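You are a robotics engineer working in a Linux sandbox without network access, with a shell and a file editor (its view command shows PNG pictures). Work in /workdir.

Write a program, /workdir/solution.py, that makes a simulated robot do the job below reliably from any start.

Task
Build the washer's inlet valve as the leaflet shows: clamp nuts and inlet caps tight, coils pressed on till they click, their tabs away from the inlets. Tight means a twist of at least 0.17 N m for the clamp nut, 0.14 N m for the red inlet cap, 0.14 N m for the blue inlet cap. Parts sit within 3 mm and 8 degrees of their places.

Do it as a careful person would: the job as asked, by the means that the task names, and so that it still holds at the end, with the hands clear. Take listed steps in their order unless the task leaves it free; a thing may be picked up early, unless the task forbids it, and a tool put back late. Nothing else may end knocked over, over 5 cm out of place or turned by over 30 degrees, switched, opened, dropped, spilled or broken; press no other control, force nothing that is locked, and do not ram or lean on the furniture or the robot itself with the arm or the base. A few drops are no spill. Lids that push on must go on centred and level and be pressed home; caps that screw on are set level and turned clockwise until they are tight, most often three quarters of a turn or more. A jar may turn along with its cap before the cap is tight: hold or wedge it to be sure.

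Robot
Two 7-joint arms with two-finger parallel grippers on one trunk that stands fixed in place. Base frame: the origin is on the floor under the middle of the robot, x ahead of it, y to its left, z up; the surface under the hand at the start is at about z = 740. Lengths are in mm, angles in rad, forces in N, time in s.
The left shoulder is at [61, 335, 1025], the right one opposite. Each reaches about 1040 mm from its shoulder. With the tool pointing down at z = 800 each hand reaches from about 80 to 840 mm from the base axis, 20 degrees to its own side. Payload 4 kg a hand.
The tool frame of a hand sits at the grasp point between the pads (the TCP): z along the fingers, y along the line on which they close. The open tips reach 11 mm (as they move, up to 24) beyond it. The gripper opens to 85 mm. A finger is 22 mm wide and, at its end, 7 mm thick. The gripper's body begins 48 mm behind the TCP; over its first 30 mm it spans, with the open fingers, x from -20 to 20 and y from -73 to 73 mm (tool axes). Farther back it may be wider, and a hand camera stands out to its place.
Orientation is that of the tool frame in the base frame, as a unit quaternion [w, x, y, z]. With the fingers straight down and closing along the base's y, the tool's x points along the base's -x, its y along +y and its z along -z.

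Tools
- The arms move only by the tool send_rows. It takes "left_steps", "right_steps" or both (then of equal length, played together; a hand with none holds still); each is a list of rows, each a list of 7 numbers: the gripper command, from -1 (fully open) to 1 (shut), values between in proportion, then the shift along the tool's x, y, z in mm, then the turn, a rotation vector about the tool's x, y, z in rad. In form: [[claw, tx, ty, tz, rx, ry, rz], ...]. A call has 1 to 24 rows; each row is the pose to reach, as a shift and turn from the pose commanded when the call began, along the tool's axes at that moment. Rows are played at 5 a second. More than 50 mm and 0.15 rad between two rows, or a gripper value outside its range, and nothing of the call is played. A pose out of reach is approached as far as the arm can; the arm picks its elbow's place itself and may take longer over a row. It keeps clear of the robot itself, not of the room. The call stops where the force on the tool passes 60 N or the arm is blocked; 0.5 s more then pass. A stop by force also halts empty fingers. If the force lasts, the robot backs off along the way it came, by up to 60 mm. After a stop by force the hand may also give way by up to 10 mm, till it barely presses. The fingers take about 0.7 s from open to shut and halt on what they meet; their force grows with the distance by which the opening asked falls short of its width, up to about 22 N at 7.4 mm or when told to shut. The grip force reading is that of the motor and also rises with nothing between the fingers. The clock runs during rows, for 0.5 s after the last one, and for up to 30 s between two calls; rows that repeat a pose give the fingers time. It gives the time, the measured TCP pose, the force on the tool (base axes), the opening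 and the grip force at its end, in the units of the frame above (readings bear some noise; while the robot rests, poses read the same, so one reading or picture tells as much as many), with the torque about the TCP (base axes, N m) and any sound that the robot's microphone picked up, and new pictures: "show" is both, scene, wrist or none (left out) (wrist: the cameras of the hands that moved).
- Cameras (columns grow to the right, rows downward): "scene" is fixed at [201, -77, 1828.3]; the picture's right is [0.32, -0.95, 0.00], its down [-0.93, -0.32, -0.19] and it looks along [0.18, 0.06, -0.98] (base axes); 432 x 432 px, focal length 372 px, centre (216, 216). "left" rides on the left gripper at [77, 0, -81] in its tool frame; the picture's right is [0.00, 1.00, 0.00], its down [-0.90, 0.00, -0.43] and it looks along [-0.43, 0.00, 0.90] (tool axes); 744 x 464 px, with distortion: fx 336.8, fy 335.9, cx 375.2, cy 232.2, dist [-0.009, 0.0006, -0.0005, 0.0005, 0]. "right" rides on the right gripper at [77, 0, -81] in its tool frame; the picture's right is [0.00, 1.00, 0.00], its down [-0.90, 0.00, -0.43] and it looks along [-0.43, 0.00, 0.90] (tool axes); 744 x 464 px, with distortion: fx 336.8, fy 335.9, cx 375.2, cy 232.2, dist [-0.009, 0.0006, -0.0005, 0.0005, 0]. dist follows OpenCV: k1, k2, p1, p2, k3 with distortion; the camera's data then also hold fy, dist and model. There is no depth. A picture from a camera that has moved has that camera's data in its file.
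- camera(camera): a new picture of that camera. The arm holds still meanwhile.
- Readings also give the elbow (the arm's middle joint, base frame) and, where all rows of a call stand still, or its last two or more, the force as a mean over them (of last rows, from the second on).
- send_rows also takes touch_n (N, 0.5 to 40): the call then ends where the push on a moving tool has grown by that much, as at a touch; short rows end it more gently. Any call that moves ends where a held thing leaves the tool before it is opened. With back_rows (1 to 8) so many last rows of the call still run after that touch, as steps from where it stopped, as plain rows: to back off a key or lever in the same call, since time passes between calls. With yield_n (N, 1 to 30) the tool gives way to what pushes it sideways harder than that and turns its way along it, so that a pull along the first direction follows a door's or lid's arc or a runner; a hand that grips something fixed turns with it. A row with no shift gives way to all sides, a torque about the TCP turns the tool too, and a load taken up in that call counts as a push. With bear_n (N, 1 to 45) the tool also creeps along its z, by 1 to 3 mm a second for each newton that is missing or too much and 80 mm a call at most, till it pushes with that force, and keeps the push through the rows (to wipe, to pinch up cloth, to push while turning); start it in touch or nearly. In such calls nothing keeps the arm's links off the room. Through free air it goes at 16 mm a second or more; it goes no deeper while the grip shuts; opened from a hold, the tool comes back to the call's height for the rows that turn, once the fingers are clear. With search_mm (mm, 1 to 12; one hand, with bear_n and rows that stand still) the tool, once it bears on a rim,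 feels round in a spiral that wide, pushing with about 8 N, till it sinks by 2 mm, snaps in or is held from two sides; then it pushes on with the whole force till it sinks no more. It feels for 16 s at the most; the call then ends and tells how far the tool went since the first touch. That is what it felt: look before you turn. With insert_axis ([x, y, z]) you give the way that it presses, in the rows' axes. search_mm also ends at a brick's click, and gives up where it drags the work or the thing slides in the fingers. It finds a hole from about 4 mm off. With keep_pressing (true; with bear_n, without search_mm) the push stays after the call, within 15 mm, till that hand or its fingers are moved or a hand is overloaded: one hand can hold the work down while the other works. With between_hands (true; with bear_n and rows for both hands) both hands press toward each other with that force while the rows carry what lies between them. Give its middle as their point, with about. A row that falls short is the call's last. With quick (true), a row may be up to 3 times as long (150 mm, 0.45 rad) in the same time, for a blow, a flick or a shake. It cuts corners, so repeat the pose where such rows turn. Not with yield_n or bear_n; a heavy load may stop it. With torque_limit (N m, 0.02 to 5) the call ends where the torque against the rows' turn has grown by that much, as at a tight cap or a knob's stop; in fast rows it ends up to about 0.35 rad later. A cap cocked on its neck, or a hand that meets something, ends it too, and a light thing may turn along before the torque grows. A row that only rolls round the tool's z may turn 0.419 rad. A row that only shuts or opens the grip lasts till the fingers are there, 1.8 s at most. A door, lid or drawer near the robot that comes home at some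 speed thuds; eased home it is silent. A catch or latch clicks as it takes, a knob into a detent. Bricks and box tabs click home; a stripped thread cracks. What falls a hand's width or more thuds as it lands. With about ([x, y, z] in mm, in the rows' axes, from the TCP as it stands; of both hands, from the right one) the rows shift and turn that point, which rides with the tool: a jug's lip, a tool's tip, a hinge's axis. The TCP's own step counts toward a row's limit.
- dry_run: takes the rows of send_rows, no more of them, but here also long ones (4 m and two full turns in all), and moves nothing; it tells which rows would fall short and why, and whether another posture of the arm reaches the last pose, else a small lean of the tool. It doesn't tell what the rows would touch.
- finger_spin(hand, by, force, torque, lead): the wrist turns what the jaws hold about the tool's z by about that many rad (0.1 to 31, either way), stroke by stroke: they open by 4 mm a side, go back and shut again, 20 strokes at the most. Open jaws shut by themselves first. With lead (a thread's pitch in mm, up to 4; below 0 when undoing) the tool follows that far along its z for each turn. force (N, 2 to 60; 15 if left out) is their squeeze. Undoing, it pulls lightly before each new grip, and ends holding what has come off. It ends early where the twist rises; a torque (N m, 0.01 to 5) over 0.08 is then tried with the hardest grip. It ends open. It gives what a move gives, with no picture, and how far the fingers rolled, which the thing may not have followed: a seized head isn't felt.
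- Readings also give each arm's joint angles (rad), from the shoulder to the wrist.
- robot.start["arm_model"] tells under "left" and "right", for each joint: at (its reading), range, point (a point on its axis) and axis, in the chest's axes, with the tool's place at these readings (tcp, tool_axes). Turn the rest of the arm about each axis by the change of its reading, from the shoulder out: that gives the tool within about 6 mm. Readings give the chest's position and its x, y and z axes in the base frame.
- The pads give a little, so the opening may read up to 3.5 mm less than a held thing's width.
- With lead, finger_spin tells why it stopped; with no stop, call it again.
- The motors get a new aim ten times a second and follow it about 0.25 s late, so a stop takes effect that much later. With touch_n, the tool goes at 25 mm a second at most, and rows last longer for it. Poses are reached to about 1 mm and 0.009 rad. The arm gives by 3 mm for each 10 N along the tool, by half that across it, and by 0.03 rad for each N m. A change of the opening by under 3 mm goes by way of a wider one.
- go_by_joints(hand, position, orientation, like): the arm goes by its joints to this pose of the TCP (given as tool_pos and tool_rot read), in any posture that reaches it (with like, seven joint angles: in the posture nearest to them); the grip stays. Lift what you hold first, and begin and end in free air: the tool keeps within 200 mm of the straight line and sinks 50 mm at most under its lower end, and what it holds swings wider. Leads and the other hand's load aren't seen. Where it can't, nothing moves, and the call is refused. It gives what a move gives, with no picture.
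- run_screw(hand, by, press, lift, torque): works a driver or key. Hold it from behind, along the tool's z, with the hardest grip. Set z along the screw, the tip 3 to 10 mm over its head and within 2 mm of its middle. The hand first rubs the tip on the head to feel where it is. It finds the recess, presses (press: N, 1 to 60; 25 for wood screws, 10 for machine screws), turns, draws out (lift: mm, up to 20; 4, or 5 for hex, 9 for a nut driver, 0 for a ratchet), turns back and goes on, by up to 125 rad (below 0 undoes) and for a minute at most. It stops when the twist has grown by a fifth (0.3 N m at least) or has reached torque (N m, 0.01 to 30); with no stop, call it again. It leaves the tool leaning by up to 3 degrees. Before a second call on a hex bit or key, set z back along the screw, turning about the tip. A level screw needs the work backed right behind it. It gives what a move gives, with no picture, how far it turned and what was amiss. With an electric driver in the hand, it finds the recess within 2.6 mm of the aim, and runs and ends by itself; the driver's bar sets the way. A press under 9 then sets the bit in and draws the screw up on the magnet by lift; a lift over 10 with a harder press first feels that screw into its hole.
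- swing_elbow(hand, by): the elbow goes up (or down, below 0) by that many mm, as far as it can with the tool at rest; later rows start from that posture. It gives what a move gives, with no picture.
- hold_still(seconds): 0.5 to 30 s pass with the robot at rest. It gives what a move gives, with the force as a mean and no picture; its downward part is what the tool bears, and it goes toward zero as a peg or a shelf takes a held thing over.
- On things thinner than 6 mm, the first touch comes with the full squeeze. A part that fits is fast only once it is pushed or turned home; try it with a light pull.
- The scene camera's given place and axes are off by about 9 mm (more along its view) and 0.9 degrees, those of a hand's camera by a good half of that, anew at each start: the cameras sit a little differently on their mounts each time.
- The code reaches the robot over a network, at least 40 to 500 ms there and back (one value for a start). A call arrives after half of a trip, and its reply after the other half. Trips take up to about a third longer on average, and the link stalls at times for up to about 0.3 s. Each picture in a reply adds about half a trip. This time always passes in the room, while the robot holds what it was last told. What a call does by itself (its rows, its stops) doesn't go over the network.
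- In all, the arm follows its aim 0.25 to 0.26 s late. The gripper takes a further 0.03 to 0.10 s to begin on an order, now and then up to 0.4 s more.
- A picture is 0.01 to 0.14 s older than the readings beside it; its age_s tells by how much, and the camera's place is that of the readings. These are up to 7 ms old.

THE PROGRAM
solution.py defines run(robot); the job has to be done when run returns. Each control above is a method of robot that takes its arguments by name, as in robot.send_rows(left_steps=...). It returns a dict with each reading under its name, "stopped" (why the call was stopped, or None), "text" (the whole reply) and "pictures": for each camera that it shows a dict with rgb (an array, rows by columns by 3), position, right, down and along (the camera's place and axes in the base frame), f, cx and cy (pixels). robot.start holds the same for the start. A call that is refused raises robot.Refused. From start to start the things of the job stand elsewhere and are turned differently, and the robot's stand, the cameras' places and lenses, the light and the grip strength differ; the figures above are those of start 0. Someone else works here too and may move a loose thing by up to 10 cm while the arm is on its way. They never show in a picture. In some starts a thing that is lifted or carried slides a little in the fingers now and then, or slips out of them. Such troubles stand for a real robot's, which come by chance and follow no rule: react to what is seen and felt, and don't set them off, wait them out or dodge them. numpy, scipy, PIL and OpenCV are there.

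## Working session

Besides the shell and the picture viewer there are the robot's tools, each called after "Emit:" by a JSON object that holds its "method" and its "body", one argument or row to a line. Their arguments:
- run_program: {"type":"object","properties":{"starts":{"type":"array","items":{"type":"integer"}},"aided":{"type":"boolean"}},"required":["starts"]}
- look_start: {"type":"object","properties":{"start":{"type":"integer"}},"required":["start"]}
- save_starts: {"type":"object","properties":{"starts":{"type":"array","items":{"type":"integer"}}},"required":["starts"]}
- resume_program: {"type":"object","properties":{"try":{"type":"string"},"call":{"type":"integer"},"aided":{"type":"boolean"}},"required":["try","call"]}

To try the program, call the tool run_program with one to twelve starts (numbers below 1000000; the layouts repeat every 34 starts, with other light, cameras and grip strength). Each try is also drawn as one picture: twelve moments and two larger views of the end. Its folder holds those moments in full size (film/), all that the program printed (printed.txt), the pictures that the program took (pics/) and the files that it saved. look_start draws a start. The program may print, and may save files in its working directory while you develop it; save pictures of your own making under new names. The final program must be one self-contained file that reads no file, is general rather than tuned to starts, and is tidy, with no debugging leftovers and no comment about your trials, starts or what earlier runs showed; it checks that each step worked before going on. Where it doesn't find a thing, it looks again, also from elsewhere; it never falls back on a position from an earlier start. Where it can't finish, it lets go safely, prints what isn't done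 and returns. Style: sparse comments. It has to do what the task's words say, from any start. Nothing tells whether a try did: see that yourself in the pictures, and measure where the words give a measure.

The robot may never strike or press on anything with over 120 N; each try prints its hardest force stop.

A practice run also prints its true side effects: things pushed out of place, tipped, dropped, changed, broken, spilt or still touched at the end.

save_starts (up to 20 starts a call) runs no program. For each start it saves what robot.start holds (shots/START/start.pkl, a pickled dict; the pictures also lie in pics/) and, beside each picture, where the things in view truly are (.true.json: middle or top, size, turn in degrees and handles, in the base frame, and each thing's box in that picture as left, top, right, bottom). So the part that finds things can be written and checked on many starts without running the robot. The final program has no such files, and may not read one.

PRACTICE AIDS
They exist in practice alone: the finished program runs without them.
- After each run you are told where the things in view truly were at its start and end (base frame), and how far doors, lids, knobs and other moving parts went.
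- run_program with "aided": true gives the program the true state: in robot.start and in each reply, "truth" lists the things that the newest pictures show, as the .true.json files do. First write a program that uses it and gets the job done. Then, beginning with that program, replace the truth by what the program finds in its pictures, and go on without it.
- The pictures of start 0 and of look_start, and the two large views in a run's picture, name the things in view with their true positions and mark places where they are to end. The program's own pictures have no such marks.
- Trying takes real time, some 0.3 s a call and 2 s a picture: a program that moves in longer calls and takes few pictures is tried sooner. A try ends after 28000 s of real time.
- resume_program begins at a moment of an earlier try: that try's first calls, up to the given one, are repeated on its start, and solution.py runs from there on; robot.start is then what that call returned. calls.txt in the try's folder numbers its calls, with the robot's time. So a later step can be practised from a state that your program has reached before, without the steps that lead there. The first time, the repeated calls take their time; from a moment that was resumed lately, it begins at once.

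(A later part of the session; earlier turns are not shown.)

```bash
cd /workdir/dev && cat geom.py shapes.py view.py parts.py
```

```text
"""Builds the washer's inlet valve with two arms, guided by the hand cameras and by touch."""
import copy
import functools
import itertools

import cv2
import numpy as np
from scipy.spatial import ConvexHull
from scipy.spatial.transform import Rotation

cv2.setNumThreads(1)
X, Y, Z = np.eye(3)
DOWN = np.diag([-1.0, 1.0, -1.0])


class Setback(Exception):
    """A step went wrong in a way that another try may mend."""


# ---------------------------------------------------------------- frames

def unit(v):
    return v / np.maximum(np.linalg.norm(v, axis=-1, keepdims=True), 1e-12)


def turn(vector):
    return cv2.Rodrigues(np.asarray(vector, float))[0]


def spin(degrees):
    return turn(Z * np.radians(degrees))


def turn_between(a, b):
    return Rotation.from_matrix(a.T @ b).as_rotvec()


def angle(a, b):
    return np.degrees(np.arccos(np.clip(unit(a) @ unit(b), -1, 1)))


def heading(v):
    return np.degrees(np.arctan2(v[1], v[0]))


def along_axis(axis, toward=X):
    """Axes with z on the given axis and x as near as can be to 'toward'."""
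    y = unit(np.cross(axis, toward + 1e-6 * np.array([0.3, 0.5, 0.8])))
    return np.stack([np.cross(y, axis), y, np.broadcast_to(axis, y.shape)], -1)


class Pose:
    def __init__(self, p=(0, 0, 0), R=np.eye(3)):
        self.p, self.R = np.array(p, float), np.array(R, float)

    def __call__(self, points):
        return np.asarray(points, float) @ self.R.T + self.p

    def __matmul__(self, other):
        return Pose(self(other.p), self.R @ other.R)

    def local(self, points):
        return (np.asarray(points, float) - self.p) @ self.R

    def inverse(self):
        return Pose(-self.p @ self.R, self.R.T)

    def moved(self, shift):
        return Pose(self.p + shift, self.R)

    def nudged(self, x):
        """Shifted (mm) and turned (degrees) along and about its own axes."""
        return self @ Pose(x[:3], turn(np.radians(x[3:6])))

    @property
    def axis(self):
        return self.R[:, 2]


def lattice(*axes):
    return np.stack(np.meshgrid(*axes, indexing='ij'), -1).reshape(-1, len(axes)).astype(float)


def climb(score, x, spread, rounds=6, count=96):
    """Cross-entropy search for the best score near x."""
    random = np.random.default_rng(0)
    x, spread = np.array(x, float), np.array(spread, float)
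    for _ in range(rounds):
        tries = x + random.standard_normal((count, len(x))) * spread
        tries[0] = x
        best = tries[np.argsort(-score(tries))[:count // 8]]
        x, spread = best.mean(0), 0.7 * best.std(0) + 0.3 * spread
    return x, score(x[None])[0]


def least_squares(residuals, x, weights, scale, firmness):
    """Robust Gauss-Newton steps; firmness holds each unknown near zero."""
    for _ in range(2):
        r = residuals(x)
        J = np.array([(residuals(x + e * 1e-3) - r) / 1e-3 for e in np.eye(len(x))])
        JW = J * weights / (1 + (r / scale) ** 2)
        x = x - np.linalg.solve(JW @ J.T + np.diag(firmness), JW @ r + firmness * x)
    return x


# ---------------------------------------------------------------- shapes

(RED, GREEN, BLUE, YELLOW, BRASS, CREAM, WHITE, BLACK, STEEL, MIRROR, GLINT, LID,
 SLATE, WOOD, MAT, TABLE) = range(16)


class Lathe:
    """A turned solid; rows are (radius, height, material up to the next row), outside to the right."""

    def __init__(self, rows, at=(0, 0, 0), axis=Z):
        self.pose = Pose(at, along_axis(axis))
        rows = np.array(rows, float)
        self.r, self.z, self.material = rows[:, 0], rows[:, 1], rows[:-1, 2].astype(int)

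    def cast(self, origin, rays):
        o, d = self.pose.local(origin), rays @ self.pose.R
        r0, z0, dr, dz = (v[:, None] for v in (self.r[:-1], self.z[:-1], np.diff(self.r), np.diff(self.z)))
        flat = np.abs(dz[:, 0]) < 1e-6
        dd, od, oo = (d[:, :2] ** 2).sum(1), d[:, :2] @ o[:2], o[:2] @ o[:2]
        t = np.empty((len(flat), len(d)))
        with np.errstate(all='ignore'):
            tf = (z0[flat] - o[2]) / d[:, 2]
            s = (np.sqrt(oo + 2 * tf * od + tf * tf * dd) - r0[flat]) / dr[flat]
            t[flat] = np.where((s >= 0) & (s <= 1) & (tf > 0), tf, np.inf)
            k = dr[~flat] / dz[~flat]
            radius = r0[~flat] + k * (o[2] - z0[~flat])
            a, b, c = dd - (k * d[:, 2]) ** 2, od - radius * k * d[:, 2], oo - radius ** 2
            tc = (-b - np.sign(dz[~flat]) * np.sqrt(b * b - a * c)) / a
            s = (o[2] + tc * d[:, 2] - z0[~flat]) / dz[~flat]
            t[~flat] = np.where((s >= 0) & (s <= 1) & (tc > 0), tc, np.inf)
        return t.min(0), self.material[t.argmin(0)]

    def edges(self, eye, step):
        e = self.pose.local(eye)
        points, tangents = [], []
        for r, z in sorted(set(zip(self.r, self.z))):
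            if r > 0:
                a = np.linspace(0, 2 * np.pi, max(10, int(2 * np.pi * r / step)), endpoint=False)
                points.append(np.c_[r * np.cos(a), r * np.sin(a), np.full(len(a), z)])
                tangents.append(np.c_[-np.sin(a), np.cos(a), 0 * a])
        for r0, z0, dr, dz in zip(self.r, self.z, np.diff(self.r), np.diff(self.z)):
            if dz > 1.5:
                c = (r0 + dr / dz * (e[2] - z0)) / max(np.hypot(*e[:2]), 1e-6)
                n = max(1, round(dz / step))
                s = (np.arange(n)[:, None] + 0.5) / n
                for a in np.arctan2(e[1], e[0]) + np.arccos(c) * np.array([1, -1]) if abs(c) < 1 else ():
                    out = np.array([np.cos(a), np.sin(a), 0])
                    points.append((r0 + s * dr) * out + (z0 + s * dz) * Z)
                    tangents.append(np.tile(unit(dr * out + dz * Z), (n, 1)))
        return self.pose(np.vstack(points)), np.vstack(tangents) @ self.pose.R.T


class Box:
    def __init__(self, xs, ys, zs, material):
        self.low, self.high = np.sort(np.array([xs, ys, zs], float)).T
        self.material = material

    def cast(self, origin, rays):
        with np.errstate(all='ignore'):
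            a, b = (self.low - origin) / rays, (self.high - origin) / rays
        near, far = np.minimum(a, b).max(1), np.maximum(a, b).min(1)
        return np.where((near <= far) & (near > 0), near, np.inf), np.full(len(rays), self.material)

    def edges(self, eye, step):
        points, tangents = [], []
        size = self.high - self.low
        for k in range(3):
            n = round(size[k] / step)
            for corner in lattice(*[(0, 1) if width > 1 else [0.5] for width in np.delete(size, k)]):
                s = np.tile(np.insert(corner, k, 0), (n, 1))
                s[:, k] = (np.arange(n) + 0.5) / max(n, 1)
                points.append(self.low + s * size)
                tangents.append(np.tile(np.eye(3)[k], (n, 1)))
        return np.vstack(points), np.vstack(tangents)


def cast(solids, origin, rays):
    """Distance to and material of what each ray meets first (inf and -1 for nothing)."""
    depth, material = np.full(len(rays), np.inf), np.full(len(rays), -1)
    for solid in solids:
        t, m = solid.cast(origin, rays)
        material = np.where(t < depth, m, material)
        depth = np.minimum(t, depth)
    return depth, material


def outline(solids, eye, step):
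    """Visible edge points, their tangents, and whether the material changes across them."""
    points, tangents = (np.vstack(a) for a in zip(*(s.edges(eye, step) for s in solids)))
    distance = np.linalg.norm(points - eye, axis=1)
    across = 0.02 * unit(np.cross(tangents, points - eye))
    depth, material = cast(solids, eye, unit(np.vstack([points + across, points - across]) - eye))
    depth, material = depth.reshape(2, -1) - distance, material.reshape(2, -1)
    seen = (depth.min(0) > -3.5) & (depth.max(0) > -0.6) & (depth.min(0) < 3.5)
    return points[seen], tangents[seen], (material[0] != material[1])[seen]
from geom import *  #DEV

# The valve's frame: origin on the mat under the middle of the base plate, x from the inlets
# toward the chambers, y toward the hot side.
ROW_X, INLET_X = 24.1, -33.9
CHAMBER_Y, INLET_Y, STUD_Y = 48.0, 40.0, 95.0
BASE_HALF, BASE_TOP = (64.3, 119.6), 13.8
TABLE_Z, TABLE_FRONT, TABLE_LEFT = -12.0, -236.0, 439.0


def valve_body():
    top = BASE_TOP
    solids = [Box((-BASE_HALF[0], BASE_HALF[0]), (-BASE_HALF[1], BASE_HALF[1]), (1.3, top), SLATE),
              Lathe([(10.5, -48, WHITE), (10.5, 48, WHITE)], (ROW_X, 0, 26), Y)]
    for side, colour in ((1, RED), (0, GREEN), (-1, BLUE)):
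        solids += [Lathe([(16.5, top, WHITE), (16.5, 43.3, WHITE), (13.4, 43.3, WHITE), (13.4, 40.1, WHITE),
                          (3.7, 40.1, BLACK), (0, 40.1, BLACK)], (ROW_X, side * CHAMBER_Y, 0)),
                   Lathe([(5.3, 24, colour), (5.3, 62.1, colour), (0, 62.1, colour)],
                         (0, side * CHAMBER_Y, 23.6), X)]
    for side, colour in ((1, RED), (-1, BLUE)):
        solids += [Lathe([(17, top, colour), (17, 30.7, colour), (12.4, 30.7, WHITE), (12.4, 44.8, WHITE),
                          (9.4, 44.8, WHITE), (9.4, 30.7, WHITE), (0, 30.7, WHITE)], (INLET_X, side * INLET_Y, 0)),
                   Lathe([(7.7, -22, WHITE), (7.7, 24, WHITE)], (0, side * INLET_Y, 23.2), X),
                   Lathe([(8.9, top, STEEL), (8.9, 54.8, STEEL), (2.5, 54.8, STEEL), (2.5, 70, STEEL),
                          (0, 70, STEEL)], (ROW_X, side * STUD_Y, 0)),
                   Box((-40, -27.6), (side * 65, side * 99.3), (top, top + 0.1), WHITE)]
        solids += [Lathe([(3.4, top + 0.6, WHITE), (0, top + 0.6, WHITE)], (x, side * 111.2, 0)) for x in (-56, 56)]
    return solids


VALVE = valve_body()

BOARD = [Box((-195, 103.3), (-349.6, 349.6), (TABLE_Z, -0.1), WOOD), Box((-192.6, 100.9), (-347.2, 347.2), (-1, 0), MAT)]
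RINGS = [Lathe([(9.2, 0, WOOD), (9.2, 6.5, WOOD), (4.4, 6.5, WOOD), (4.4, 0, WOOD)], (-46, y, 0)) for y in (174, 242, 310)]
LEAFLET = [Box((0, 150), (-212, 212), (0, 300), WHITE)]
LEAFLET_RIM = [Box((-7, 150), (-219, 219), (-5, 300), WHITE)]


def leaflet_pose(x, y, yaw):
    return Pose((x, y, TABLE_Z), spin(yaw) @ turn(Y * np.radians(30)))


def ground(points):
    on_board = ((points[..., :2] >= BOARD[0].low[:2]) & (points[..., :2] <= BOARD[0].high[:2])).all(-1)
    return np.where(on_board, 0.0, TABLE_Z)
from shapes import *  #DEV


# ---------------------------------------------------------------- pictures

CAMERA = Pose((77, 0, -81), np.array([[0, 1, 0], [-0.90259, 0, -0.43051], [-0.43051, 0, 0.90259]]).T)


def tip_reach(gap):
    return np.sqrt(57.15 ** 2 - (gap / 2 - 5.2) ** 2) - 32.5


@functools.lru_cache(2)
def straightening(fx, fy, cx, cy, dist, size):
    K = np.array([[fx, 0, cx], [0, fy, cy], [0, 0, 1]])
    return cv2.initUndistortRectifyMap(K, np.array(dist), None, K, size, cv2.CV_16SC2)


def sample(image, uv):
    flat = np.ascontiguousarray(uv, np.float32).reshape(-1, uv.shape[-2], 2)
    out = cv2.remap(image, flat, None, cv2.INTER_LINEAR, borderMode=cv2.BORDER_CONSTANT)
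    return out.reshape(uv.shape[:-1] + image.shape[2:])


def finger_hulls(gap):
    y, z = gap / 2, tip_reach(gap)
    pad = lattice((-11, 11), (y, y + 7.5), (z - 38, z))
    backing = lattice((-11, 11), (y + 2, y + 14), (z - 44, z - 6))
    links = np.vstack([lattice((-20, 20), (y, y + 32), (z - 50, z - 37)), lattice((-20, 20), (0, 73), (-70, -50))])
    return [hull * [1, side, 1] for hull in (pad, backing, links) for side in (1, -1)]


class View:
    """A hand camera's picture with the distortion taken out."""

    def __init__(self, picture, gap):
        self.f = np.array([picture['f'], picture.get('fy', picture['f'])])
        self.c = np.array([picture['cx'], picture['cy']])
        self.size = picture['rgb'].shape[1::-1]
        maps = straightening(*self.f, *self.c, tuple(picture.get('dist', np.zeros(5))), self.size)
        self.rgb = cv2.remap(picture['rgb'], *maps, cv2.INTER_CUBIC, borderMode=cv2.BORDER_REPLICATE)
        U, _, V = np.linalg.svd(np.array([picture['right'], picture['down'], picture['along']]).T)
        self.given, self.gap = Pose(picture['position'], U @ V), gap

    def place(self, tool, mount, margin=3):
        """Sets where the picture was taken from, and masks the fingers."""
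        self.tool, self.pose = tool, tool @ mount
        self.free = np.zeros(self.size[::-1], np.uint8)
        self.free[3:-3, 3:-3] = 1
        for hull in finger_hulls(self.gap):
            corners = cv2.convexHull(np.int32(self.project(hull, mount).clip(-9000, 9000)))
            cv2.fillConvexPoly(self.free, corners, 0)
            cv2.polylines(self.free, [corners], True, 0, 2 * margin)
        return self

    def project(self, points, pose=None):
        q = (pose or self.pose).local(points)
        return q[..., :2] / np.maximum(q[..., 2:], 1) * self.f + self.c

    def rays(self, uv):
        q = (uv - self.c) / self.f
        return unit(np.concatenate([q, np.ones_like(q[..., :1])], -1)) @ self.pose.R.T

    def sees(self, points):
        return sample(self.free, self.project(np.atleast_2d(points))) > 0

    def match(self, points, tangents, reach):
        """For each edge point: the nearest clear edge in the picture, its normal and its weight."""
        uv = self.project(points)
        along = unit(self.project(points + 0.1 * tangents) - uv)
        normal = along[:, ::-1] * [1, -1]
        steps = np.arange(-reach - 2, reach + 2.1, 0.5)
        line = uv[:, None] + steps[:, None] * normal[:, None]
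        profile = sum(sample(self.rgb, line + d * along[:, None]).astype(np.float32) for d in (-1.2, -0.4, 0.4, 1.2)) / 4
        profile = (profile[:, :-2] + 2 * profile[:, 1:-1] + profile[:, 2:]) / 4
        slope = np.linalg.norm(profile[:, 2:] - profile[:, :-2], axis=2) / (profile.mean((1, 2))[:, None] + 25)
        steps, before, here, after = steps[3:-3], slope[:, :-2], slope[:, 1:-1], slope[:, 2:]
        merit = np.sqrt(here) * np.exp(-0.5 * (steps / (0.6 * reach)) ** 2) * (here >= before) * (here > after)
        best = np.arange(len(uv)), merit.argmax(1)
        before, here, after = before[best], here[best], after[best]
        offset = steps[best[1]] + 0.25 * np.clip((before - after) / np.minimum(before - 2 * here + after, -1e-9), -1, 1)
        weight = (merit[best] > 0) * np.clip((here - 0.02) / 0.08, 0, 1) * self.sees(points)
        return uv + offset[:, None] * normal, normal, weight


class Edges:
    """The edges of some solids, paired with those that a picture shows near them."""

    def __init__(self, view, solids, pose, reach, step, screens=()):
        eye = view.pose.p
        points, tangents, marked = outline(solids, pose.local(eye), step)
        seen, sight = view.sees(pose(points)), pose(points) - eye
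        for others, place in screens:
            seen &= cast(others, place.local(eye), unit(sight) @ place.R)[0] > np.linalg.norm(sight, axis=1) - 2
        seen[0] = True
        self.view, self.points, self.worth = view, points[seen], 0.4 + 0.6 * marked[seen]
        self.found, self.normal, weight = view.match(pose(self.points), tangents[seen] @ pose.R.T, reach)
        self.weight = weight * self.worth

    def misses(self, pose, camera=None):
        return ((self.view.project(pose(self.points), camera) - self.found) * self.normal).sum(1)


# ---------------------------------------------------------------- the valve and the leaflet

PAINT = np.full((16, 3), 100.0)
PAINT[[SLATE, WHITE, RED, BLUE, GREEN, MAT, TABLE, BLACK]] = [
    (70, 72, 80), (170, 165, 155), (140, 30, 30), (30, 60, 120), (50, 120, 60), (85, 105, 130), (115, 118, 110), (40, 40, 40)]


def valve_pattern(eye, step):
    rays = unit(lattice(np.arange(-80, 81, step), np.arange(-135, 136, step), [BASE_TOP]) - eye)
    depth, material = cast(VALVE, eye, rays)
    depth = np.where(material < 0, -eye[2] / rays[:, 2], depth)
    return eye + depth[:, None] * rays, np.where(material < 0, MAT, material)


def placed(points, tries, z):
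    """The points shifted and turned by each row (x, y, yaw) of tries."""
    points, tries = np.float32(points), np.float32(tries)
    c, s = np.cos(np.radians(tries[:, 2:3])), np.sin(np.radians(tries[:, 2:3]))
    x, y = points[:, 0], points[:, 1]
    return np.stack([tries[:, :1] + c * x - s * y, tries[:, 1:2] + s * x + c * y, z + points[:, 2] + 0 * c], -1)


def likeness(view, blur):
    """A function that correlates the picture's colours at some places with those of given materials."""
    image = np.dstack([cv2.GaussianBlur(np.log(view.rgb + np.float32(15)), (0, 0), blur), view.free])

    def score(places, materials):
        seen = sample(image, view.project(places))
        weight = seen[..., 3:]
        a, b = (c - (c * weight).sum(1, keepdims=True) / (weight.sum(1, keepdims=True) + 1e-3)
                for c in (seen[..., :3], np.float32(np.log(PAINT[materials] + 15))))
        a, b = (c - 0.6 * c.mean(2, keepdims=True) for c in (a, b))
        aa, bb, ab = ((c * weight).sum((1, 2)) for c in (a * a, b * b, a * b))
        return ab / np.sqrt(aa * bb + 1e-3) * np.sqrt(weight.mean((1, 2)))
    return score


def find_pattern(views, points, materials, z, tries, spread):
    """The (x, y, yaw) at which a pattern best fits the views, and how well."""
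    def scores(blur):
        scorers = [likeness(view, blur) for view in views]
        return lambda rows: sum(score(placed(points, rows, z), materials) for score in scorers) / len(views)
    score = scores(5)
    coarse = np.concatenate([score(tries[i:i + 400]) for i in range(0, len(tries), 400)])
    del score
    return climb(scores(3), tries[coarse.argmax()], spread)


def find_valve(views, z):
    tries = lattice(np.arange(320, 780, 14), np.arange(-260, 300, 14), np.arange(-40, 41, 10))
    (x, y, yaw), score = find_pattern(views, *valve_pattern(5000 * Z, 11), z, tries, (8, 8, 5))
    return Pose((x, y, z), spin(yaw)), score


def calibrate(views, mount, rough):
    """Corrects the valve's frame and the camera's mount together. Also gives the share of edges that fit."""
    x = np.zeros(10)
    if rough:
        patterns = [(view, likeness(view, 2.5), *valve_pattern(view.pose.p, 7)) for view in views]
        x[[0, 1, 3, 4, 5, 6]] = climb(lambda rows: sum(
            score(placed(points, rows, 0) - (rows[:, 3:] @ view.pose.R.T)[:, None], materials)
            for view, score, points, materials in patterns), np.zeros(6), (5, 5, 1.5, 4, 4, 6), 10, 64)[0]
    for reach in (6, 4, 3, 2, 2) if rough else (4, 2, 2):
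        for view in views:
            view.pose = view.tool @ mount.nudged(x[4:])
        edges = [Edges(view, solids, Pose(x[:3], spin(x[3])), reach, step)
                 for view in views for solids, step in ((VALVE, 4), (BOARD + RINGS, 8))]

        def misses(x):
            valve, camera = Pose(x[:3], spin(x[3])), mount.nudged(x[4:])
            return np.concatenate([e.misses(valve, e.view.tool @ camera) for e in edges])
        x = least_squares(misses, x, np.concatenate([e.weight for e in edges]), reach / 3,
                          np.array([0.01, 0.01, 0.1, 0.01, 0.04, 0.04, 0.04, 4, 4, 4]))
    fit = np.concatenate([e.weight for e in edges]) @ np.exp(-misses(x) ** 2) / sum(e.worth.sum() for e in edges)
    return Pose(x[:3], spin(x[3])), mount.nudged(x[4:]), fit


def find_leaflet(views):
    """Finds the sheet by the three dark drawings along its foot."""
    sheet = lattice([0], np.arange(-205, 206, 10), np.arange(4, 100, 10))
    y, z = sheet[:, 1:].T
    ink = np.select([(abs(y + 125) < 65) & (abs(z - 45) < 36), np.hypot((y - 26) / 58, (z - 42 - 0.2 * (y - 26)) / 28) < 1,
                     np.hypot((y - 152) / 44, (z - 40) / 24) < 1], [SLATE, SLATE, STEEL], WHITE)
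    front = lattice((-6, -16), np.arange(-220, 221, 10), [0])
    points, materials = np.vstack([sheet @ leaflet_pose(0, 0, 0).R.T, front]), np.r_[ink, np.full(len(front), TABLE)]
    tries = lattice(np.arange(130, 330, 12), np.arange(-180, 181, 15), np.arange(-28, 29, 4))
    place, score = find_pattern(views, points, materials, TABLE_Z, tries, (7, 9, 3))
    for reach in (5, 3):
        edges = [Edges(view, LEAFLET, leaflet_pose(*place), reach, 8) for view in views]
        weights = np.concatenate([e.weight * (e.points[:, 0] < 1) for e in edges])
        place = place + least_squares(lambda x: np.concatenate([e.misses(leaflet_pose(*place + x)) for e in edges]),
                                      np.zeros(3), weights, reach / 3, np.ones(3))
    return leaflet_pose(*place), score
from shapes import *  #DEV


# ---------------------------------------------------------------- parts

EDGE_WORTH = 4.0


class Kind:
    """A sort of loose part. Its frame has the origin in the middle of its foot and z up, as it is fitted.

    bands are the (radius, bottom, top) stretches that the fingers may hold; for fitting they hold the first,
    with their tips at the height 'tips'. 'lying' is the tilt at which the part rests on its side.
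    """

    def __init__(self, name, colour, solids, bands=(), tips=0, lying=90, turned=True):
        self.name, self.colour, self.solids, self.turned = name, colour, solids, turned
        self.bands, self.tips, self.lying = bands, tips, lying
        self.pieces = [solid.edges(1e3 * X, 5)[0] for solid in solids]
        self.skin = np.vstack(self.pieces)
        self.hull = self.skin[ConvexHull(self.skin).vertices]
        self.middle = self.skin[:, 2].max() / 2 * Z
        self.radius = np.linalg.norm(self.skin - self.middle, axis=1).max()
        self.looks, self.body = {}, self if turned else Kind(name, colour, solids[:1])

    def samples(self, eye, faces, edges):
        """Rows (point, tangent, material, weight) that sample the faces and then the edges seen from the eye."""
        R, count = along_axis(unit(self.middle - eye)), 200
        for _ in range(2):
            k = np.arange(count) + 0.5
            disc = 1.05 * self.radius * np.sqrt(k / count)[:, None] * np.c_[np.cos(2.39996 * k), np.sin(2.39996 * k), 0 * k]
            rays = unit(self.middle + disc @ R.T - eye)
            depth, material = cast(self.solids, eye, rays)
            hit, area = material >= 0, np.pi * (1.05 * self.radius) ** 2 / count
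            count = int(count * faces / max(hit.sum(), 4))
        points, tangents, marked = outline(self.solids, eye, self.radius * 8 / edges)
        length = self.radius * 8 / edges * np.linalg.norm(np.cross(tangents, R[:, 2]), axis=1)
        rows = [np.c_[eye + depth[hit, None] * rays[hit], 0 * rays[hit], material[hit], np.full(hit.sum(), area)],
                np.c_[points, tangents, 0 * length, EDGE_WORTH * length * (0.5 + 0.5 * marked)]]
        rows = np.vstack([some[np.linspace(0, len(some) - 1, n).round().astype(int)] * np.r_[np.ones(7), len(some) / n]
                          for some, n in zip(rows, (faces, edges))])
        rows[:, :3] -= self.middle
        return np.float32(rows)

    def look(self, polar, azimuth):
        if (polar, azimuth) not in self.looks:
            eye = self.middle + (170 + 4 * self.radius) * (spin(azimuth) @ turn(Y * np.radians(polar)))[:, 2]
            self.looks[polar, azimuth] = self.samples(eye, *[90 if self.turned else 150] * 2)
        return self.looks[polar, azimuth]


def coil(name, colour):
    body = Lathe([(6.8, 0, STEEL), (14.7, 0, colour), (14.7, 26.1, STEEL), (6.8, 26.1, colour), (6.8, 0, colour)])
    spades = [Box((19, 26.8), (y - 0.4, y + 0.4), (14.5, 20.8), BRASS) for y in (-4, 4)]
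    return Kind(name, colour, [body, Box((12.8, 19), (-7.1, 7.1), (13.3, 23.3), colour), *spades],
                [(15, 2, 24)], 8, turned=False)


def cap(name, colour):
    return Kind(name, colour, [Lathe([(0, 28, colour), (14, 28, colour), (14, 0, colour), (17.2, 0, colour),
                                      (17.2, 30.7, colour), (16, 32.6, LID), (0, 32.6, LID)])], [(17.2, 1, 31)], 19)


def plate():
    holes = [Lathe([(r, 12.05, BLACK), (0, 12.05, BLACK)], (0, y, 0))
             for y, r in ((0, 7), (CHAMBER_Y, 7), (-CHAMBER_Y, 7), (STUD_Y, 3.5), (-STUD_Y, 3.5))]
    flanges = [Box((side * 18, side * 20.4), (-108, 108), (0, 9), MIRROR) for side in (1, -1)]
    return Kind('retainer plate', STEEL, [Box((-20.4, 20.4), (-108, 108), (9, 12), STEEL), *flanges, *holes],
                [(20.4, 0, 12)], 2, turned=False)


DIAPHRAGM = Kind('diaphragm', BLACK, [Lathe([
    (0, 0, BLACK), (11.6, 0, BLACK), (11.6, 9.8, BLACK), (9.2, 11.8, WHITE), (5.9, 11.8, BLACK), (5.9, 4.5, MIRROR),
    (0, 4.5, MIRROR)])], [(11.9, 0, 10.5)], 4.5)
PLUNGER = Kind('plunger', GLINT, [Lathe([
    (0, 0.4, GLINT), (3.9, 0.4, MIRROR), (3.9, 24, GLINT), (0, 24, GLINT)])], [(4, 1, 24)], 10)
GUIDE = Kind('plunger guide', CREAM, [Lathe([
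    (0, 8.8, CREAM), (13.4, 8.8, CREAM), (13.4, 0, CREAM), (16.4, 0, CREAM), (16.4, 11.8, CREAM), (6.5, 11.8, CREAM),
    (6.5, 42.7, CREAM), (0, 42.7, CREAM)])], [(6.5, 13, 42), (16.4, 0, 11)], 20, 107)
NUT = Kind('clamp nut', BRASS, [Lathe([
    (3.2, 0, BRASS), (6.9, 0, BRASS), (6.9, 10.6, BRASS), (12.3, 10.6, BRASS), (12.3, 18.3, BRASS), (11.5, 19.4, BRASS),
    (3.2, 19.4, BLACK), (3.2, 0, BLACK)])], [(12.3, 10.4, 19.2), (6.9, 0, 10)], 8)
SCREEN = Kind('filter screen', YELLOW, [Lathe([
    (0, 0, MIRROR), (8.8, 0, MIRROR), (8.8, 10.7, YELLOW), (11.3, 10.7, YELLOW), (11.3, 13, YELLOW),
    (3.4, 13, YELLOW), (3.4, 23.7, YELLOW), (0, 23.7, YELLOW)])], [(3.4, 13, 24), (8.8, 0, 10.5)], 15, 77)
PLATE = plate()
RED_COIL, GREEN_COIL, BLUE_COIL = coil('red coil', RED), coil('green coil', GREEN), coil('blue coil', BLUE)
RED_CAP, BLUE_CAP = cap('red inlet cap', RED), cap('blue inlet cap', BLUE)
KINDS = [PLATE, GREEN_COIL, RED_CAP, RED_COIL, BLUE_CAP, BLUE_COIL, GUIDE, SCREEN, NUT, DIAPHRAGM, PLUNGER]


class Part:
    """A part at a pose. score, fit and lead (over the same part upside down) tell how well pictures bear it out."""

    def __init__(self, kind, pose, score=0.0, fit=0.0):
        self.kind, self.pose, self.score, self.fit, self.lead = kind, pose, score, fit, 0.0
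        self.centre = pose(kind.middle)


def leaflet_steps():
    """The parts at their places, in the leaflet's order."""
    rows = [(kind, ROW_X, y, z) for kind, z in ((DIAPHRAGM, 40.1), (PLUNGER, 45.6), (GUIDE, 43.5))
            for y in (CHAMBER_Y, 0, -CHAMBER_Y)]
    rows += [(PLATE, ROW_X, 0, 46.2), (NUT, ROW_X, STUD_Y, 58.1), (NUT, ROW_X, -STUD_Y, 58.1),
             (RED_COIL, ROW_X, CHAMBER_Y, 58.5), (GREEN_COIL, ROW_X, 0, 58.5), (BLUE_COIL, ROW_X, -CHAMBER_Y, 58.5),
             (SCREEN, INLET_X, INLET_Y, 33.8), (SCREEN, INLET_X, -INLET_Y, 33.8),
             (RED_CAP, INLET_X, INLET_Y, 31.8), (BLUE_CAP, INLET_X, -INLET_Y, 31.8)]
    return [Part(kind, Pose(place)) for kind, *place in rows]


SEATS = leaflet_steps()
# For what is screwed on: the thread's lead, how far over its seat the thread takes, and the torque to ask for.
THREADS = {NUT: (1.0, 6.6, 0.24), RED_CAP: (2.0, 4.7, 0.21), BLUE_CAP: (2.0, 4.7, 0.21)}
COILS = (RED_COIL, GREEN_COIL, BLUE_COIL)
```

```bash
cd /workdir/dev && cat clues.py
```

```text
from view import *  #DEV
from parts import *  #DEV


# ---------------------------------------------------------------- what stands out from the table

TONES = np.float32([[1 / 3, 1 / 3, 1 / 3], [1, 0, -1], [-0.5, 1, -0.5]])
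GROUND_TONE = {MAT: (0.0, -0.29, 0.015), TABLE: (0.08, 0.02, 0.035)}
# Lightness and its spread, hue, saturation and its spread, and the spread across the hue.
COLOURS = {RED: (-0.55, 0.5, -25, 0.85, 0.3, 0.1), GREEN: (-0.6, 0.5, 108, 0.45, 0.15, 0.14),
           BLUE: (-0.5, 0.5, 182, 0.8, 0.2, 0.045), YELLOW: (0.03, 0.25, 20.5, 1.2, 0.3, 0.04),
           BRASS: (-0.25, 0.45, 17.7, 0.9, 0.33, 0.04), CREAM: (0.28, 0.28, 15.5, 0.32, 0.08, 0.025),
           WHITE: (0.52, 0.2, 30, 0.02, 0.07, 0.025), BLACK: (-1.0, 0.36, 0, 0.0, 0.14, 0.035),
           STEEL: (0.38, 0.25, 0, 0.01, 0.1, 0.03), MIRROR: (-0.15, 0.4, 0, -0.1, 0.2, 0.035)}
COVERED, SEAM = WHITE, WOOD


def on_table(points):
    x, y = points[..., 0], points[..., 1]
    return (x > TABLE_FRONT) & (x < 330) & (y < TABLE_LEFT) & (y > np.maximum(-520, 0.93 * x - 655))


def half_rays(view):
    shape = view.size[1] // 2, view.size[0] // 2
    return view.rays(lattice(*map(np.arange, shape))[:, ::-1] * 2 + 0.5), shape


def backdrop(view, things):
    """For every other pixel, the ground that should show there."""
    eye, (rays, shape) = view.pose.p, half_rays(view)
    depth = (TABLE_Z - eye[2]) / np.minimum(rays[:, 2], -1e-3)
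    label = np.where(on_table(eye + depth[:, None] * rays), TABLE, COVERED)
    for solids, pose in things:
        o, d = pose.local(eye), rays @ pose.R
        corners = np.vstack([solid.edges(o, 6)[0] for solid in solids])
        near = np.flatnonzero(Box(*zip(corners.min(0) - 1, corners.max(0) + 1), 0).cast(o, d)[0] < np.inf)
        t, material = cast(solids, o, d[near])
        hit = t < depth[near]
        label[near[hit]], depth[near[hit]] = material[hit], t[hit]
    label = np.uint8(label.reshape(shape))
    covered = cv2.dilate(np.uint8((label < SLATE) | (view.free[::2, ::2] == 0)), np.ones((3, 3), np.uint8))
    label[cv2.morphologyEx(label, cv2.MORPH_GRADIENT, np.ones((3, 3), np.uint8)) > 0] = SEAM
    label[covered > 0] = COVERED
    return label


def tones(rgb):
    return np.log(rgb + np.float32(12)) @ TONES.T


def smooth(image, weight, sigma):
    small = cv2.resize(np.dstack([image * weight[..., None], weight]), None, fx=0.25, fy=0.25, interpolation=cv2.INTER_AREA)
    total = sum(share * cv2.GaussianBlur(small, (0, 0), sigma * k / 4) for k, share in ((1, 1), (3, 0.03), (12, 1e-3)))
    total += 1e-5 * small.mean((0, 1))
    return cv2.resize(total[..., :3] / np.maximum(total[..., 3:], 1e-12), image.shape[1::-1])


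def bell(tone, centre, spreads):
    return np.exp(-0.5 * (((tone - np.float32(centre)) / np.float32(spreads)) ** 2).sum(-1))


def study(view, leaflet):
    """Notes the ground in a view, and the light and colour cast that its bare stretches tell."""
    label = backdrop(view, [(BOARD, Pose()), (RINGS, Pose()), (VALVE, Pose()), (LEAFLET_RIM, leaflet)])
    excess = tones(cv2.resize(view.rgb, label.shape[::-1], interpolation=cv2.INTER_AREA))
    for material, own in GROUND_TONE.items():
        excess[label == material] -= np.float32(own)
    bare = np.float32(label >= MAT) + np.float32(1e-4)
    light = np.median(excess[bare >= bare.max()], 0)
    for sigma, spreads in ((40, (0.3, 0.06, 0.04)), (20, (0.15, 0.05, 0.03)), (10, (0.1, 0.04, 0.025))):
        weight = bare * (bell(excess, light, spreads) + 1e-6)
        light = smooth(excess, weight, sigma)
    for material in (MAT, TABLE):
        own = weight * (label == material)
        if own.sum() > 200:
            light[label == material] = smooth(excess, own, 8)[label == material]
    view.label, view.light = label, np.float16(light)
    view.slate = np.median((excess - light)[label == SLATE], 0) if (label == SLATE).any() else np.zeros(3)
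    return view


def covered(view, parts):
    """The view, with what known parts hide left out of its ground."""
    view = copy.copy(view)
    view.label = view.label.copy()
    for part in parts:
        for piece in part.kind.pieces:
            corners = cv2.convexHull(np.int32(np.rint(view.project(part.pose(piece)).clip(-4000, 4000) / 2)))
            cv2.fillConvexPoly(view.label, corners, COVERED)
            cv2.polylines(view.label, [corners], True, COVERED, 2)
    return view


def evidence(tone, label, slate, materials, scale):
    """For each material: 1 where a pixel looks like it, -1 where like the ground, 0 where neither or unknown."""
    bare = np.zeros(label.shape, np.float32)
    for material, own in GROUND_TONE.items():
        here = label == material
        bare[here] = (4 * bell(tone[here], own, (0.06, 0.035, 0.025)) +
                      0.7 * bell(tone[here], np.add(own, (-0.15, 0.01, 0)), (0.22, 0.05, 0.025)))
    bare[label == SLATE] = 3 * bell(tone[label == SLATE], slate - (0.1, 0, 0), (0.25, 0.07, 0.03))
    bare[label == SEAM] = 1.5 * bell(tone[label == SEAM], (0, 0.05, 0.04), (0.3, 0.25, 0.05))

    def shown(material):
        lightness = np.ascontiguousarray(tone[..., 0])
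        if material == LID:
            slope = np.hypot(*np.gradient(cv2.GaussianBlur(lightness, (0, 0), scale))) * scale
            colour = np.max([shown(RED), shown(BLUE), 0.8 * shown(STEEL)], 0)
            return colour + 0.5 * colour.clip(0) * np.tanh((0.012 - slope) / 0.005)
        if material == GLINT:
            plain = np.float32((label != COVERED) & (label != SEAM)) + 1e-4
            around = cv2.GaussianBlur(lightness * plain, (0, 0), 3 * scale) / cv2.GaussianBlur(plain, (0, 0), 3 * scale)
            glint = cv2.GaussianBlur((lightness - around).clip(0) * plain, (0, 0), scale)
            return np.tanh((glint * bell(tone[..., 1:], (-0.05, 0.01), (0.3, 0.08)) - 0.025) / 0.04) * plain
        light, light_spread, hue, saturation, *spreads = COLOURS[material]
        like = bell(tone @ np.float32(turn(X * np.radians(hue))), (light, saturation, 0), (light_spread, *spreads)) ** 0.7
        return ((like - bare) / (like + bare + 0.06)).clip(-0.4 if material == MIRROR else -1) * (label != COVERED)
    return np.array([shown(material) for material in materials])


def ridges(tone, label, scale):
    """For six directions: how clear an edge runs that way."""
    tone = cv2.GaussianBlur(tone, (0, 0), 0.7)
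    gx, gy = (cv2.Sobel(tone, -1, *order, scale=scale / 8) for order in ((1, 0), (0, 1)))
    maps = np.array([np.linalg.norm(gy * np.cos(a) - gx * np.sin(a), axis=2) for a in np.radians(np.arange(0, 180, 30))])
    usual = cv2.GaussianBlur(np.float32(maps.max(0)), (0, 0), 3 * scale)
    return np.tanh((maps - 0.5 * maps.max(0) - 0.4 * usual - 0.003) / (0.3 * usual + 0.01)).clip(-0.4) * (label != COVERED) * (label != SEAM)


# ---------------------------------------------------------------- finding parts

def clearance(points):
    """Signed distance to the table, the board and the valve's base."""
    distance = points[..., 2] - TABLE_Z
    for box in (BOARD[0], VALVE[0]):
        out = np.abs(points - (box.low + box.high) / 2) - (box.high - box.low) / 2
        distance = np.minimum(distance, np.linalg.norm(out.clip(0), axis=-1) + out.max(-1).clip(max=0))
    return distance


DISC = np.array([spot for spot in lattice(*[np.arange(-3, 4) / 5] * 2, [0]) if spot @ spot < 0.45])
ALL_TURNS = np.array([spin(137.508 * i) @ turn(Y * np.arccos(z)) for i, z in enumerate(np.linspace(1, -1, 400))])


class Site:
    """What some views show about one spot, for trying poses of parts against."""

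    def __init__(self, views, centre, radius=46.0, size=116):
        self.size = size
        ring = centre + radius / 3 * np.array([X, Y, -X, -Y, Z, 0 * Z])
        merit = [view.sees(ring).mean() ** 2 / np.linalg.norm(view.pose.p - centre) for view in views]
        self.views = [views[i] for i in np.argsort(merit)[::-1][:6] if merit[i] > max(0.3 * max(merit), 1 / 1500)]
        self.centre, self.cameras, self.maps, self.known = centre, [], [], []
        self.scale = self.size / 2 / radius
        grid = lattice(*[np.arange(self.size) - self.size / 2 + 0.5] * 2, [0])[:, [1, 0, 2]] / self.scale
        for view in self.views:
            R = along_axis(unit(centre - view.pose.p))
            uv = np.float32(view.project(centre + grid @ R.T)).reshape(self.size, self.size, 2)
            label = cv2.remap(view.label, uv / 2 - 0.25, None, cv2.INTER_NEAREST, borderValue=COVERED)
            tone = tones(sample(view.rgb, uv)) - sample(np.float32(view.light), uv / 2 - 0.25)
            maps = np.vstack([evidence(tone, label, view.slate, range(SLATE), self.scale), ridges(tone, label, self.scale)])
            self.maps.append(np.float32([cv2.GaussianBlur(m, (0, 0), 0.8) for m in maps]))
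            self.known.append(label != COVERED)
            self.cameras.append((Pose(view.pose.p, R), float(self.scale * np.linalg.norm(centre - view.pose.p))))

    def read(self, index, rows, centres, Rs):
        """What one view tells of sample rows at many poses, and where in it they fall."""
        camera, f = self.cameras[index]
        A = np.float32(np.swapaxes(Rs, 1, 2) @ camera.R)
        q = rows[..., :3] @ A + np.float32(camera.local(centres))[:, None]
        u, v = ((q[..., i] / q[..., 2] * f + self.size / 2).astype(np.int32).clip(0, self.size - 1) for i in (0, 1))
        layer, half = rows[..., 6].astype(np.int32), rows.shape[1] // 2
        t = rows[:, half:, 3:6] @ A
        layer[:, half:] = SLATE + (np.arctan2(t[..., 1], t[..., 0]) * (6 / np.pi) + 6.5).astype(np.int32) % 6
        return (self.maps[index].take((layer * self.size + v) * self.size + u) * rows[..., 7]).sum(1), (v, u)

    def scores(self, kind, centres, Rs):
        total = 0
        for index, (camera, _) in enumerate(self.cameras):
            eye = unit(np.einsum('pi,pij->pj', camera.p - centres, Rs))
            step = 6 if kind.turned else 15
            polar = step * np.rint(np.degrees(np.arccos(eye[:, 2].clip(-1, 1))) / step)
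            azimuth = 0 if kind.turned else 30 * np.rint(np.degrees(np.arctan2(eye[:, 1], eye[:, 0])) / 30) % 360
            sides, which = np.unique(polar * 360 + azimuth, return_inverse=True)
            rows = np.array([kind.look(*divmod(side, 360)) for side in sides])[which]
            total += self.read(index, rows, centres, along_axis(Rs[:, :, 2], camera.p - centres) if kind.turned else Rs)[0]
        return total

    def polish(self, kind, centre, R, spread):
        def poses(x):
            return centre + x[:, :3], R @ Rotation.from_rotvec(np.radians(x[:, 3:])).as_matrix()
        x, score = climb(lambda x: grounded(kind, self.scores(kind, *poses(x)), *poses(x)), np.zeros(6), spread, 5, 48)
        return score, *(a[0] for a in poses(x[None]))

    def judge(self, kind, pose, reaches=(3, 2)):
        """The part at about this pose, fitted to its edges and scored closely."""
        pose = refine(kind, pose, self.views, reaches)[0]
        place, total, most = (pose(kind.middle)[None], pose.R[None]), 0, 20
        for index, view in enumerate(self.views):
            rows = kind.samples(pose.local(view.pose.p), 400, 400)[None]
            score, pixels = self.read(index, rows, *place)
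            total, most = total + score, most + (self.known[index][pixels] * rows[..., 7]).sum()
        total = grounded(kind, total, *place)[0]
        return Part(kind, pose, total / len(self.views), total / most)

    def search(self, kind):
        """The part of this kind that fits best here."""
        axes = [(0, 0), (180, 0)] + [(tilt, yaw) for tilt in (25, 50, 75, 90, 107, 140) for yaw in range(0, 360, 30)]
        turns = np.array([spin(yaw) @ turn(Y * np.radians(tilt)) for tilt, yaw in axes])
        lift = -((kind.hull - kind.middle) @ turns[:, 2].T).min(0)
        spots = self.centre + DISC * kind.radius
        spots[:, 2] = ground(spots)
        spots = np.vstack([spots, spots[spots[:, 2] > spots[:, 2].min()] * [1, 1, 0] + spots[:, 2].min() * Z])
        rough = np.array([self.scores(kind.body, spots + h * Z, np.tile(R, (len(spots), 1, 1))) for R, h in zip(turns, lift)])
        spread = np.array([2, 2, 2.5, 8, 8, 0])
        found = [self.polish(kind.body, spots[rough[i].argmax()] + lift[i] * Z, turns[i], spread)
                 for i in {0, *distinct(turns, rough.max(1), 3)}]
        centre = max(found, key=lambda f: f[0])[1]
        rough = self.scores(kind.body, np.tile(centre, (len(ALL_TURNS), 1)), ALL_TURNS)
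        found += [self.polish(kind.body, centre, ALL_TURNS[i], spread * 0.7) for i in distinct(ALL_TURNS, rough, 4)]
        scores, centres, turns = map(np.array, zip(*found))
        best = max((self.judge(kind.body, centred(kind, centres[i], turns[i])) for i in distinct(turns, scores, 3, 12)),
                   key=lambda part: part.score)
        parts = [best] if kind.turned else []
        for flip in (DOWN,) if kind.turned else (DOWN, np.eye(3)):
            rolls = np.array([best.pose.R @ flip @ spin(roll) for roll in range(0, 1 if kind.turned else 360, 10)])
            R = rolls[self.scores(kind, np.tile(best.centre, (len(rolls), 1)), rolls).argmax()]
            parts.append(self.judge(kind, centred(kind, *self.polish(kind, best.centre, R, spread / 3)[1:])))
        parts.sort(key=lambda part: -part.score)
        parts[0].lead = parts[0].score - parts[1].score
        return parts[0]


def distinct(turns, scores, count, apart=35):
    chosen = []
    for i in np.argsort(-scores):
        if len(chosen) < count and all(angle(turns[i, :, 2], turns[j, :, 2]) > apart for j in chosen):
            chosen.append(i)
    return chosen


def centred(kind, centre, R):
    return Pose(centre - R @ kind.middle, R)


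def settled(part):
    """The part, stood exactly upright if it is nearly so and has nothing to lean on."""
    kind, R = part.kind, part.pose.R
    if kind is PLUNGER and R[2, 2] < 0:
        R = R @ DOWN
    tilt, levels = angle(R[:, 2], Z), ground(part.pose(kind.hull))
    if tilt < (12 if np.ptp(levels) == 0 else 4):
        R = spin(heading(R[:, 0]))
    part.pose = centred(kind, part.centre, R)
    if R[2, 2] > 0.9999 and abs(part.pose.p[2] - ground(part.pose.p)) < 3:
        part.pose.p[2] = ground(part.pose.p) - kind.hull[:, 2].min()
    part.centre = part.pose(kind.middle)
    return part


def grounded(kind, scores, centres, Rs):
    """Scores, less a share for parts that hover over the ground or sink into it."""
    gap = clearance(centres[:, None] + (kind.hull - kind.middle) @ np.swapaxes(Rs, 1, 2)).min(1)
    return scores - np.abs(scores) * 0.03 * (np.abs(gap) - 1).clip(0, 15)


def votes(views, spots, colours):
    """For each colour: how well the views agree that something of it is at each spot."""
    total, count = np.zeros((len(colours),) + spots.shape[:-1], np.float32), np.zeros(spots.shape[:-1], np.float32)
    for view in views:
        tone = tones(cv2.resize(view.rgb, view.label.shape[::-1], interpolation=cv2.INTER_AREA)) - view.light
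        uv = np.float32(view.project(spots) / 2 - 0.25)
        weight = np.float32(220 / np.linalg.norm(spots - view.pose.p, axis=-1)) ** 2
        count += weight * sample(np.float32(view.label != COVERED), uv)
        for layer, image in zip(total, evidence(tone, view.label, view.slate, colours, 0.7)):
            layer += weight * sample(cv2.GaussianBlur(np.float32(image), (0, 0), 0.8), uv)
    return dict(zip(colours, (total - 0.3) / (count + 0.5)))


def refine(kind, pose, views, reaches, screens=(), pivot=None, firmness=None):
    """Fits a part's edges to those in the views by moving it about a pivot. Also gives the share that fits."""
    views, share = [view for view in views if view.sees(pose(kind.skin)).mean() > 0.1], 0.0
    firmness = np.array(firmness or (1, 1, 1, 0.1, 0.1, 1e6 if kind.turned else 0.1))
    for reach in reaches if views else ():
        edges = [Edges(view, kind.solids, pose, reach, 1 + kind.radius / 30, screens) for view in views]
        about = pivot or pose @ Pose(kind.middle)
        own = about.inverse() @ pose

        def misses(x):
            return np.concatenate([e.misses(about.nudged(x) @ own) for e in edges])
        weights = np.concatenate([e.weight for e in edges])
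        x = least_squares(misses, np.zeros(6), weights, reach / 3, firmness)
        pose, share = about.nudged(x) @ own, weights @ np.exp(-0.5 * misses(x) ** 2) / sum(e.worth.sum() for e in edges)
    return pose, share


def plate_at(views, spots, vote):
    """The plate, from the largest patch of steel."""
    count, labels, stats, _ = cv2.connectedComponentsWithStats(cv2.morphologyEx(
        np.uint8(vote > 0.1), cv2.MORPH_CLOSE, np.ones((5, 5), np.uint8)))
    if count < 2:
        return []
    patch = spots[labels == 1 + stats[1:, cv2.CC_STAT_AREA].argmax()]
    centre = patch.mean(0)
    R = along_axis(Z, np.cross(np.linalg.eigh(np.cov((patch - centre).T * [[1], [1], [0]] + 1e-3 * np.eye(3, len(patch))))[1][:, 2], Z))
    site = Site(views, centre, 150, 208)
    found = [site.polish(PLATE, centre * [1, 1, 0] + z * Z, R @ turn(Y * np.radians(tilt)), (5, 8, 4, 1.5, 8, 2))
             for tilt, z in ((0, 6), (0, -6), (18, 1), (-18, 1), (180, 6))]
    _, centre, R = site.polish(PLATE, *max(found, key=lambda f: f[0])[1:], (1.5, 2, 2, 0.5, 4, 0.6))
    return [site.judge(PLATE, centred(PLATE, centre, R), (4, 3, 2))]


def locate(views, wanted, known=()):
    """The best few parts of each wanted kind (kind: count) that the views show, but for the known ones."""
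    spots = lattice(np.arange(-240, 240, 2.5), np.arange(-480, 445, 2.5), [0]).reshape(192, -1, 3)
    spots[..., 2] = ground(spots)
    layers = np.float32([spots + height * Z for height in (5, 12, 24)])
    found, fresh = [], list(known)
    for stage in ([PLATE], KINDS[1:7], KINDS[7:10], [PLUNGER]):
        views = [covered(view, fresh) for view in views]
        kinds, fresh, guesses = [kind for kind in stage if wanted.get(kind)], [], []
        vote = votes(views, layers, list({kind.colour for kind in kinds})) if kinds else {}
        for kind in kinds:
            best = vote[kind.colour].max(0)
            if kind is PLATE:
                guesses += plate_at(views, spots, best)
                continue
            best = cv2.GaussianBlur(best, (0, 0), 0.5 if kind is PLUNGER else 2)
            peaks = np.flatnonzero((best == cv2.dilate(best, np.ones((9, 9), np.uint8))) & (best > (-0.3 if kind is PLUNGER else -0.15)))
            for peak in peaks[np.argsort(-best.flat[peaks])][:wanted[kind] + (6 if kind is PLUNGER else 3)]:
                site = Site(views, spots.reshape(-1, 3)[peak] + kind.middle)
                if site.views:
                    guesses.append(site.search(kind))
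        for part in sorted(guesses, key=lambda part: -part.score):
            part.why = 'full' if sum(other.kind is part.kind for other in fresh) >= wanted[part.kind] else 'overlap' if any(  #DEV
                np.linalg.norm(other.centre - part.centre) < 18 for other in fresh) else 'weak'  #DEV
            REJECTS.append(part)  #DEV
            if (part.fit > 0.12 and sum(other.kind is part.kind for other in fresh) < wanted[part.kind]
                    and all(np.linalg.norm(other.centre - part.centre) > 18 for other in fresh)):
                fresh.append(part)
        found += fresh
    return found
REJECTS = []  #DEV
```

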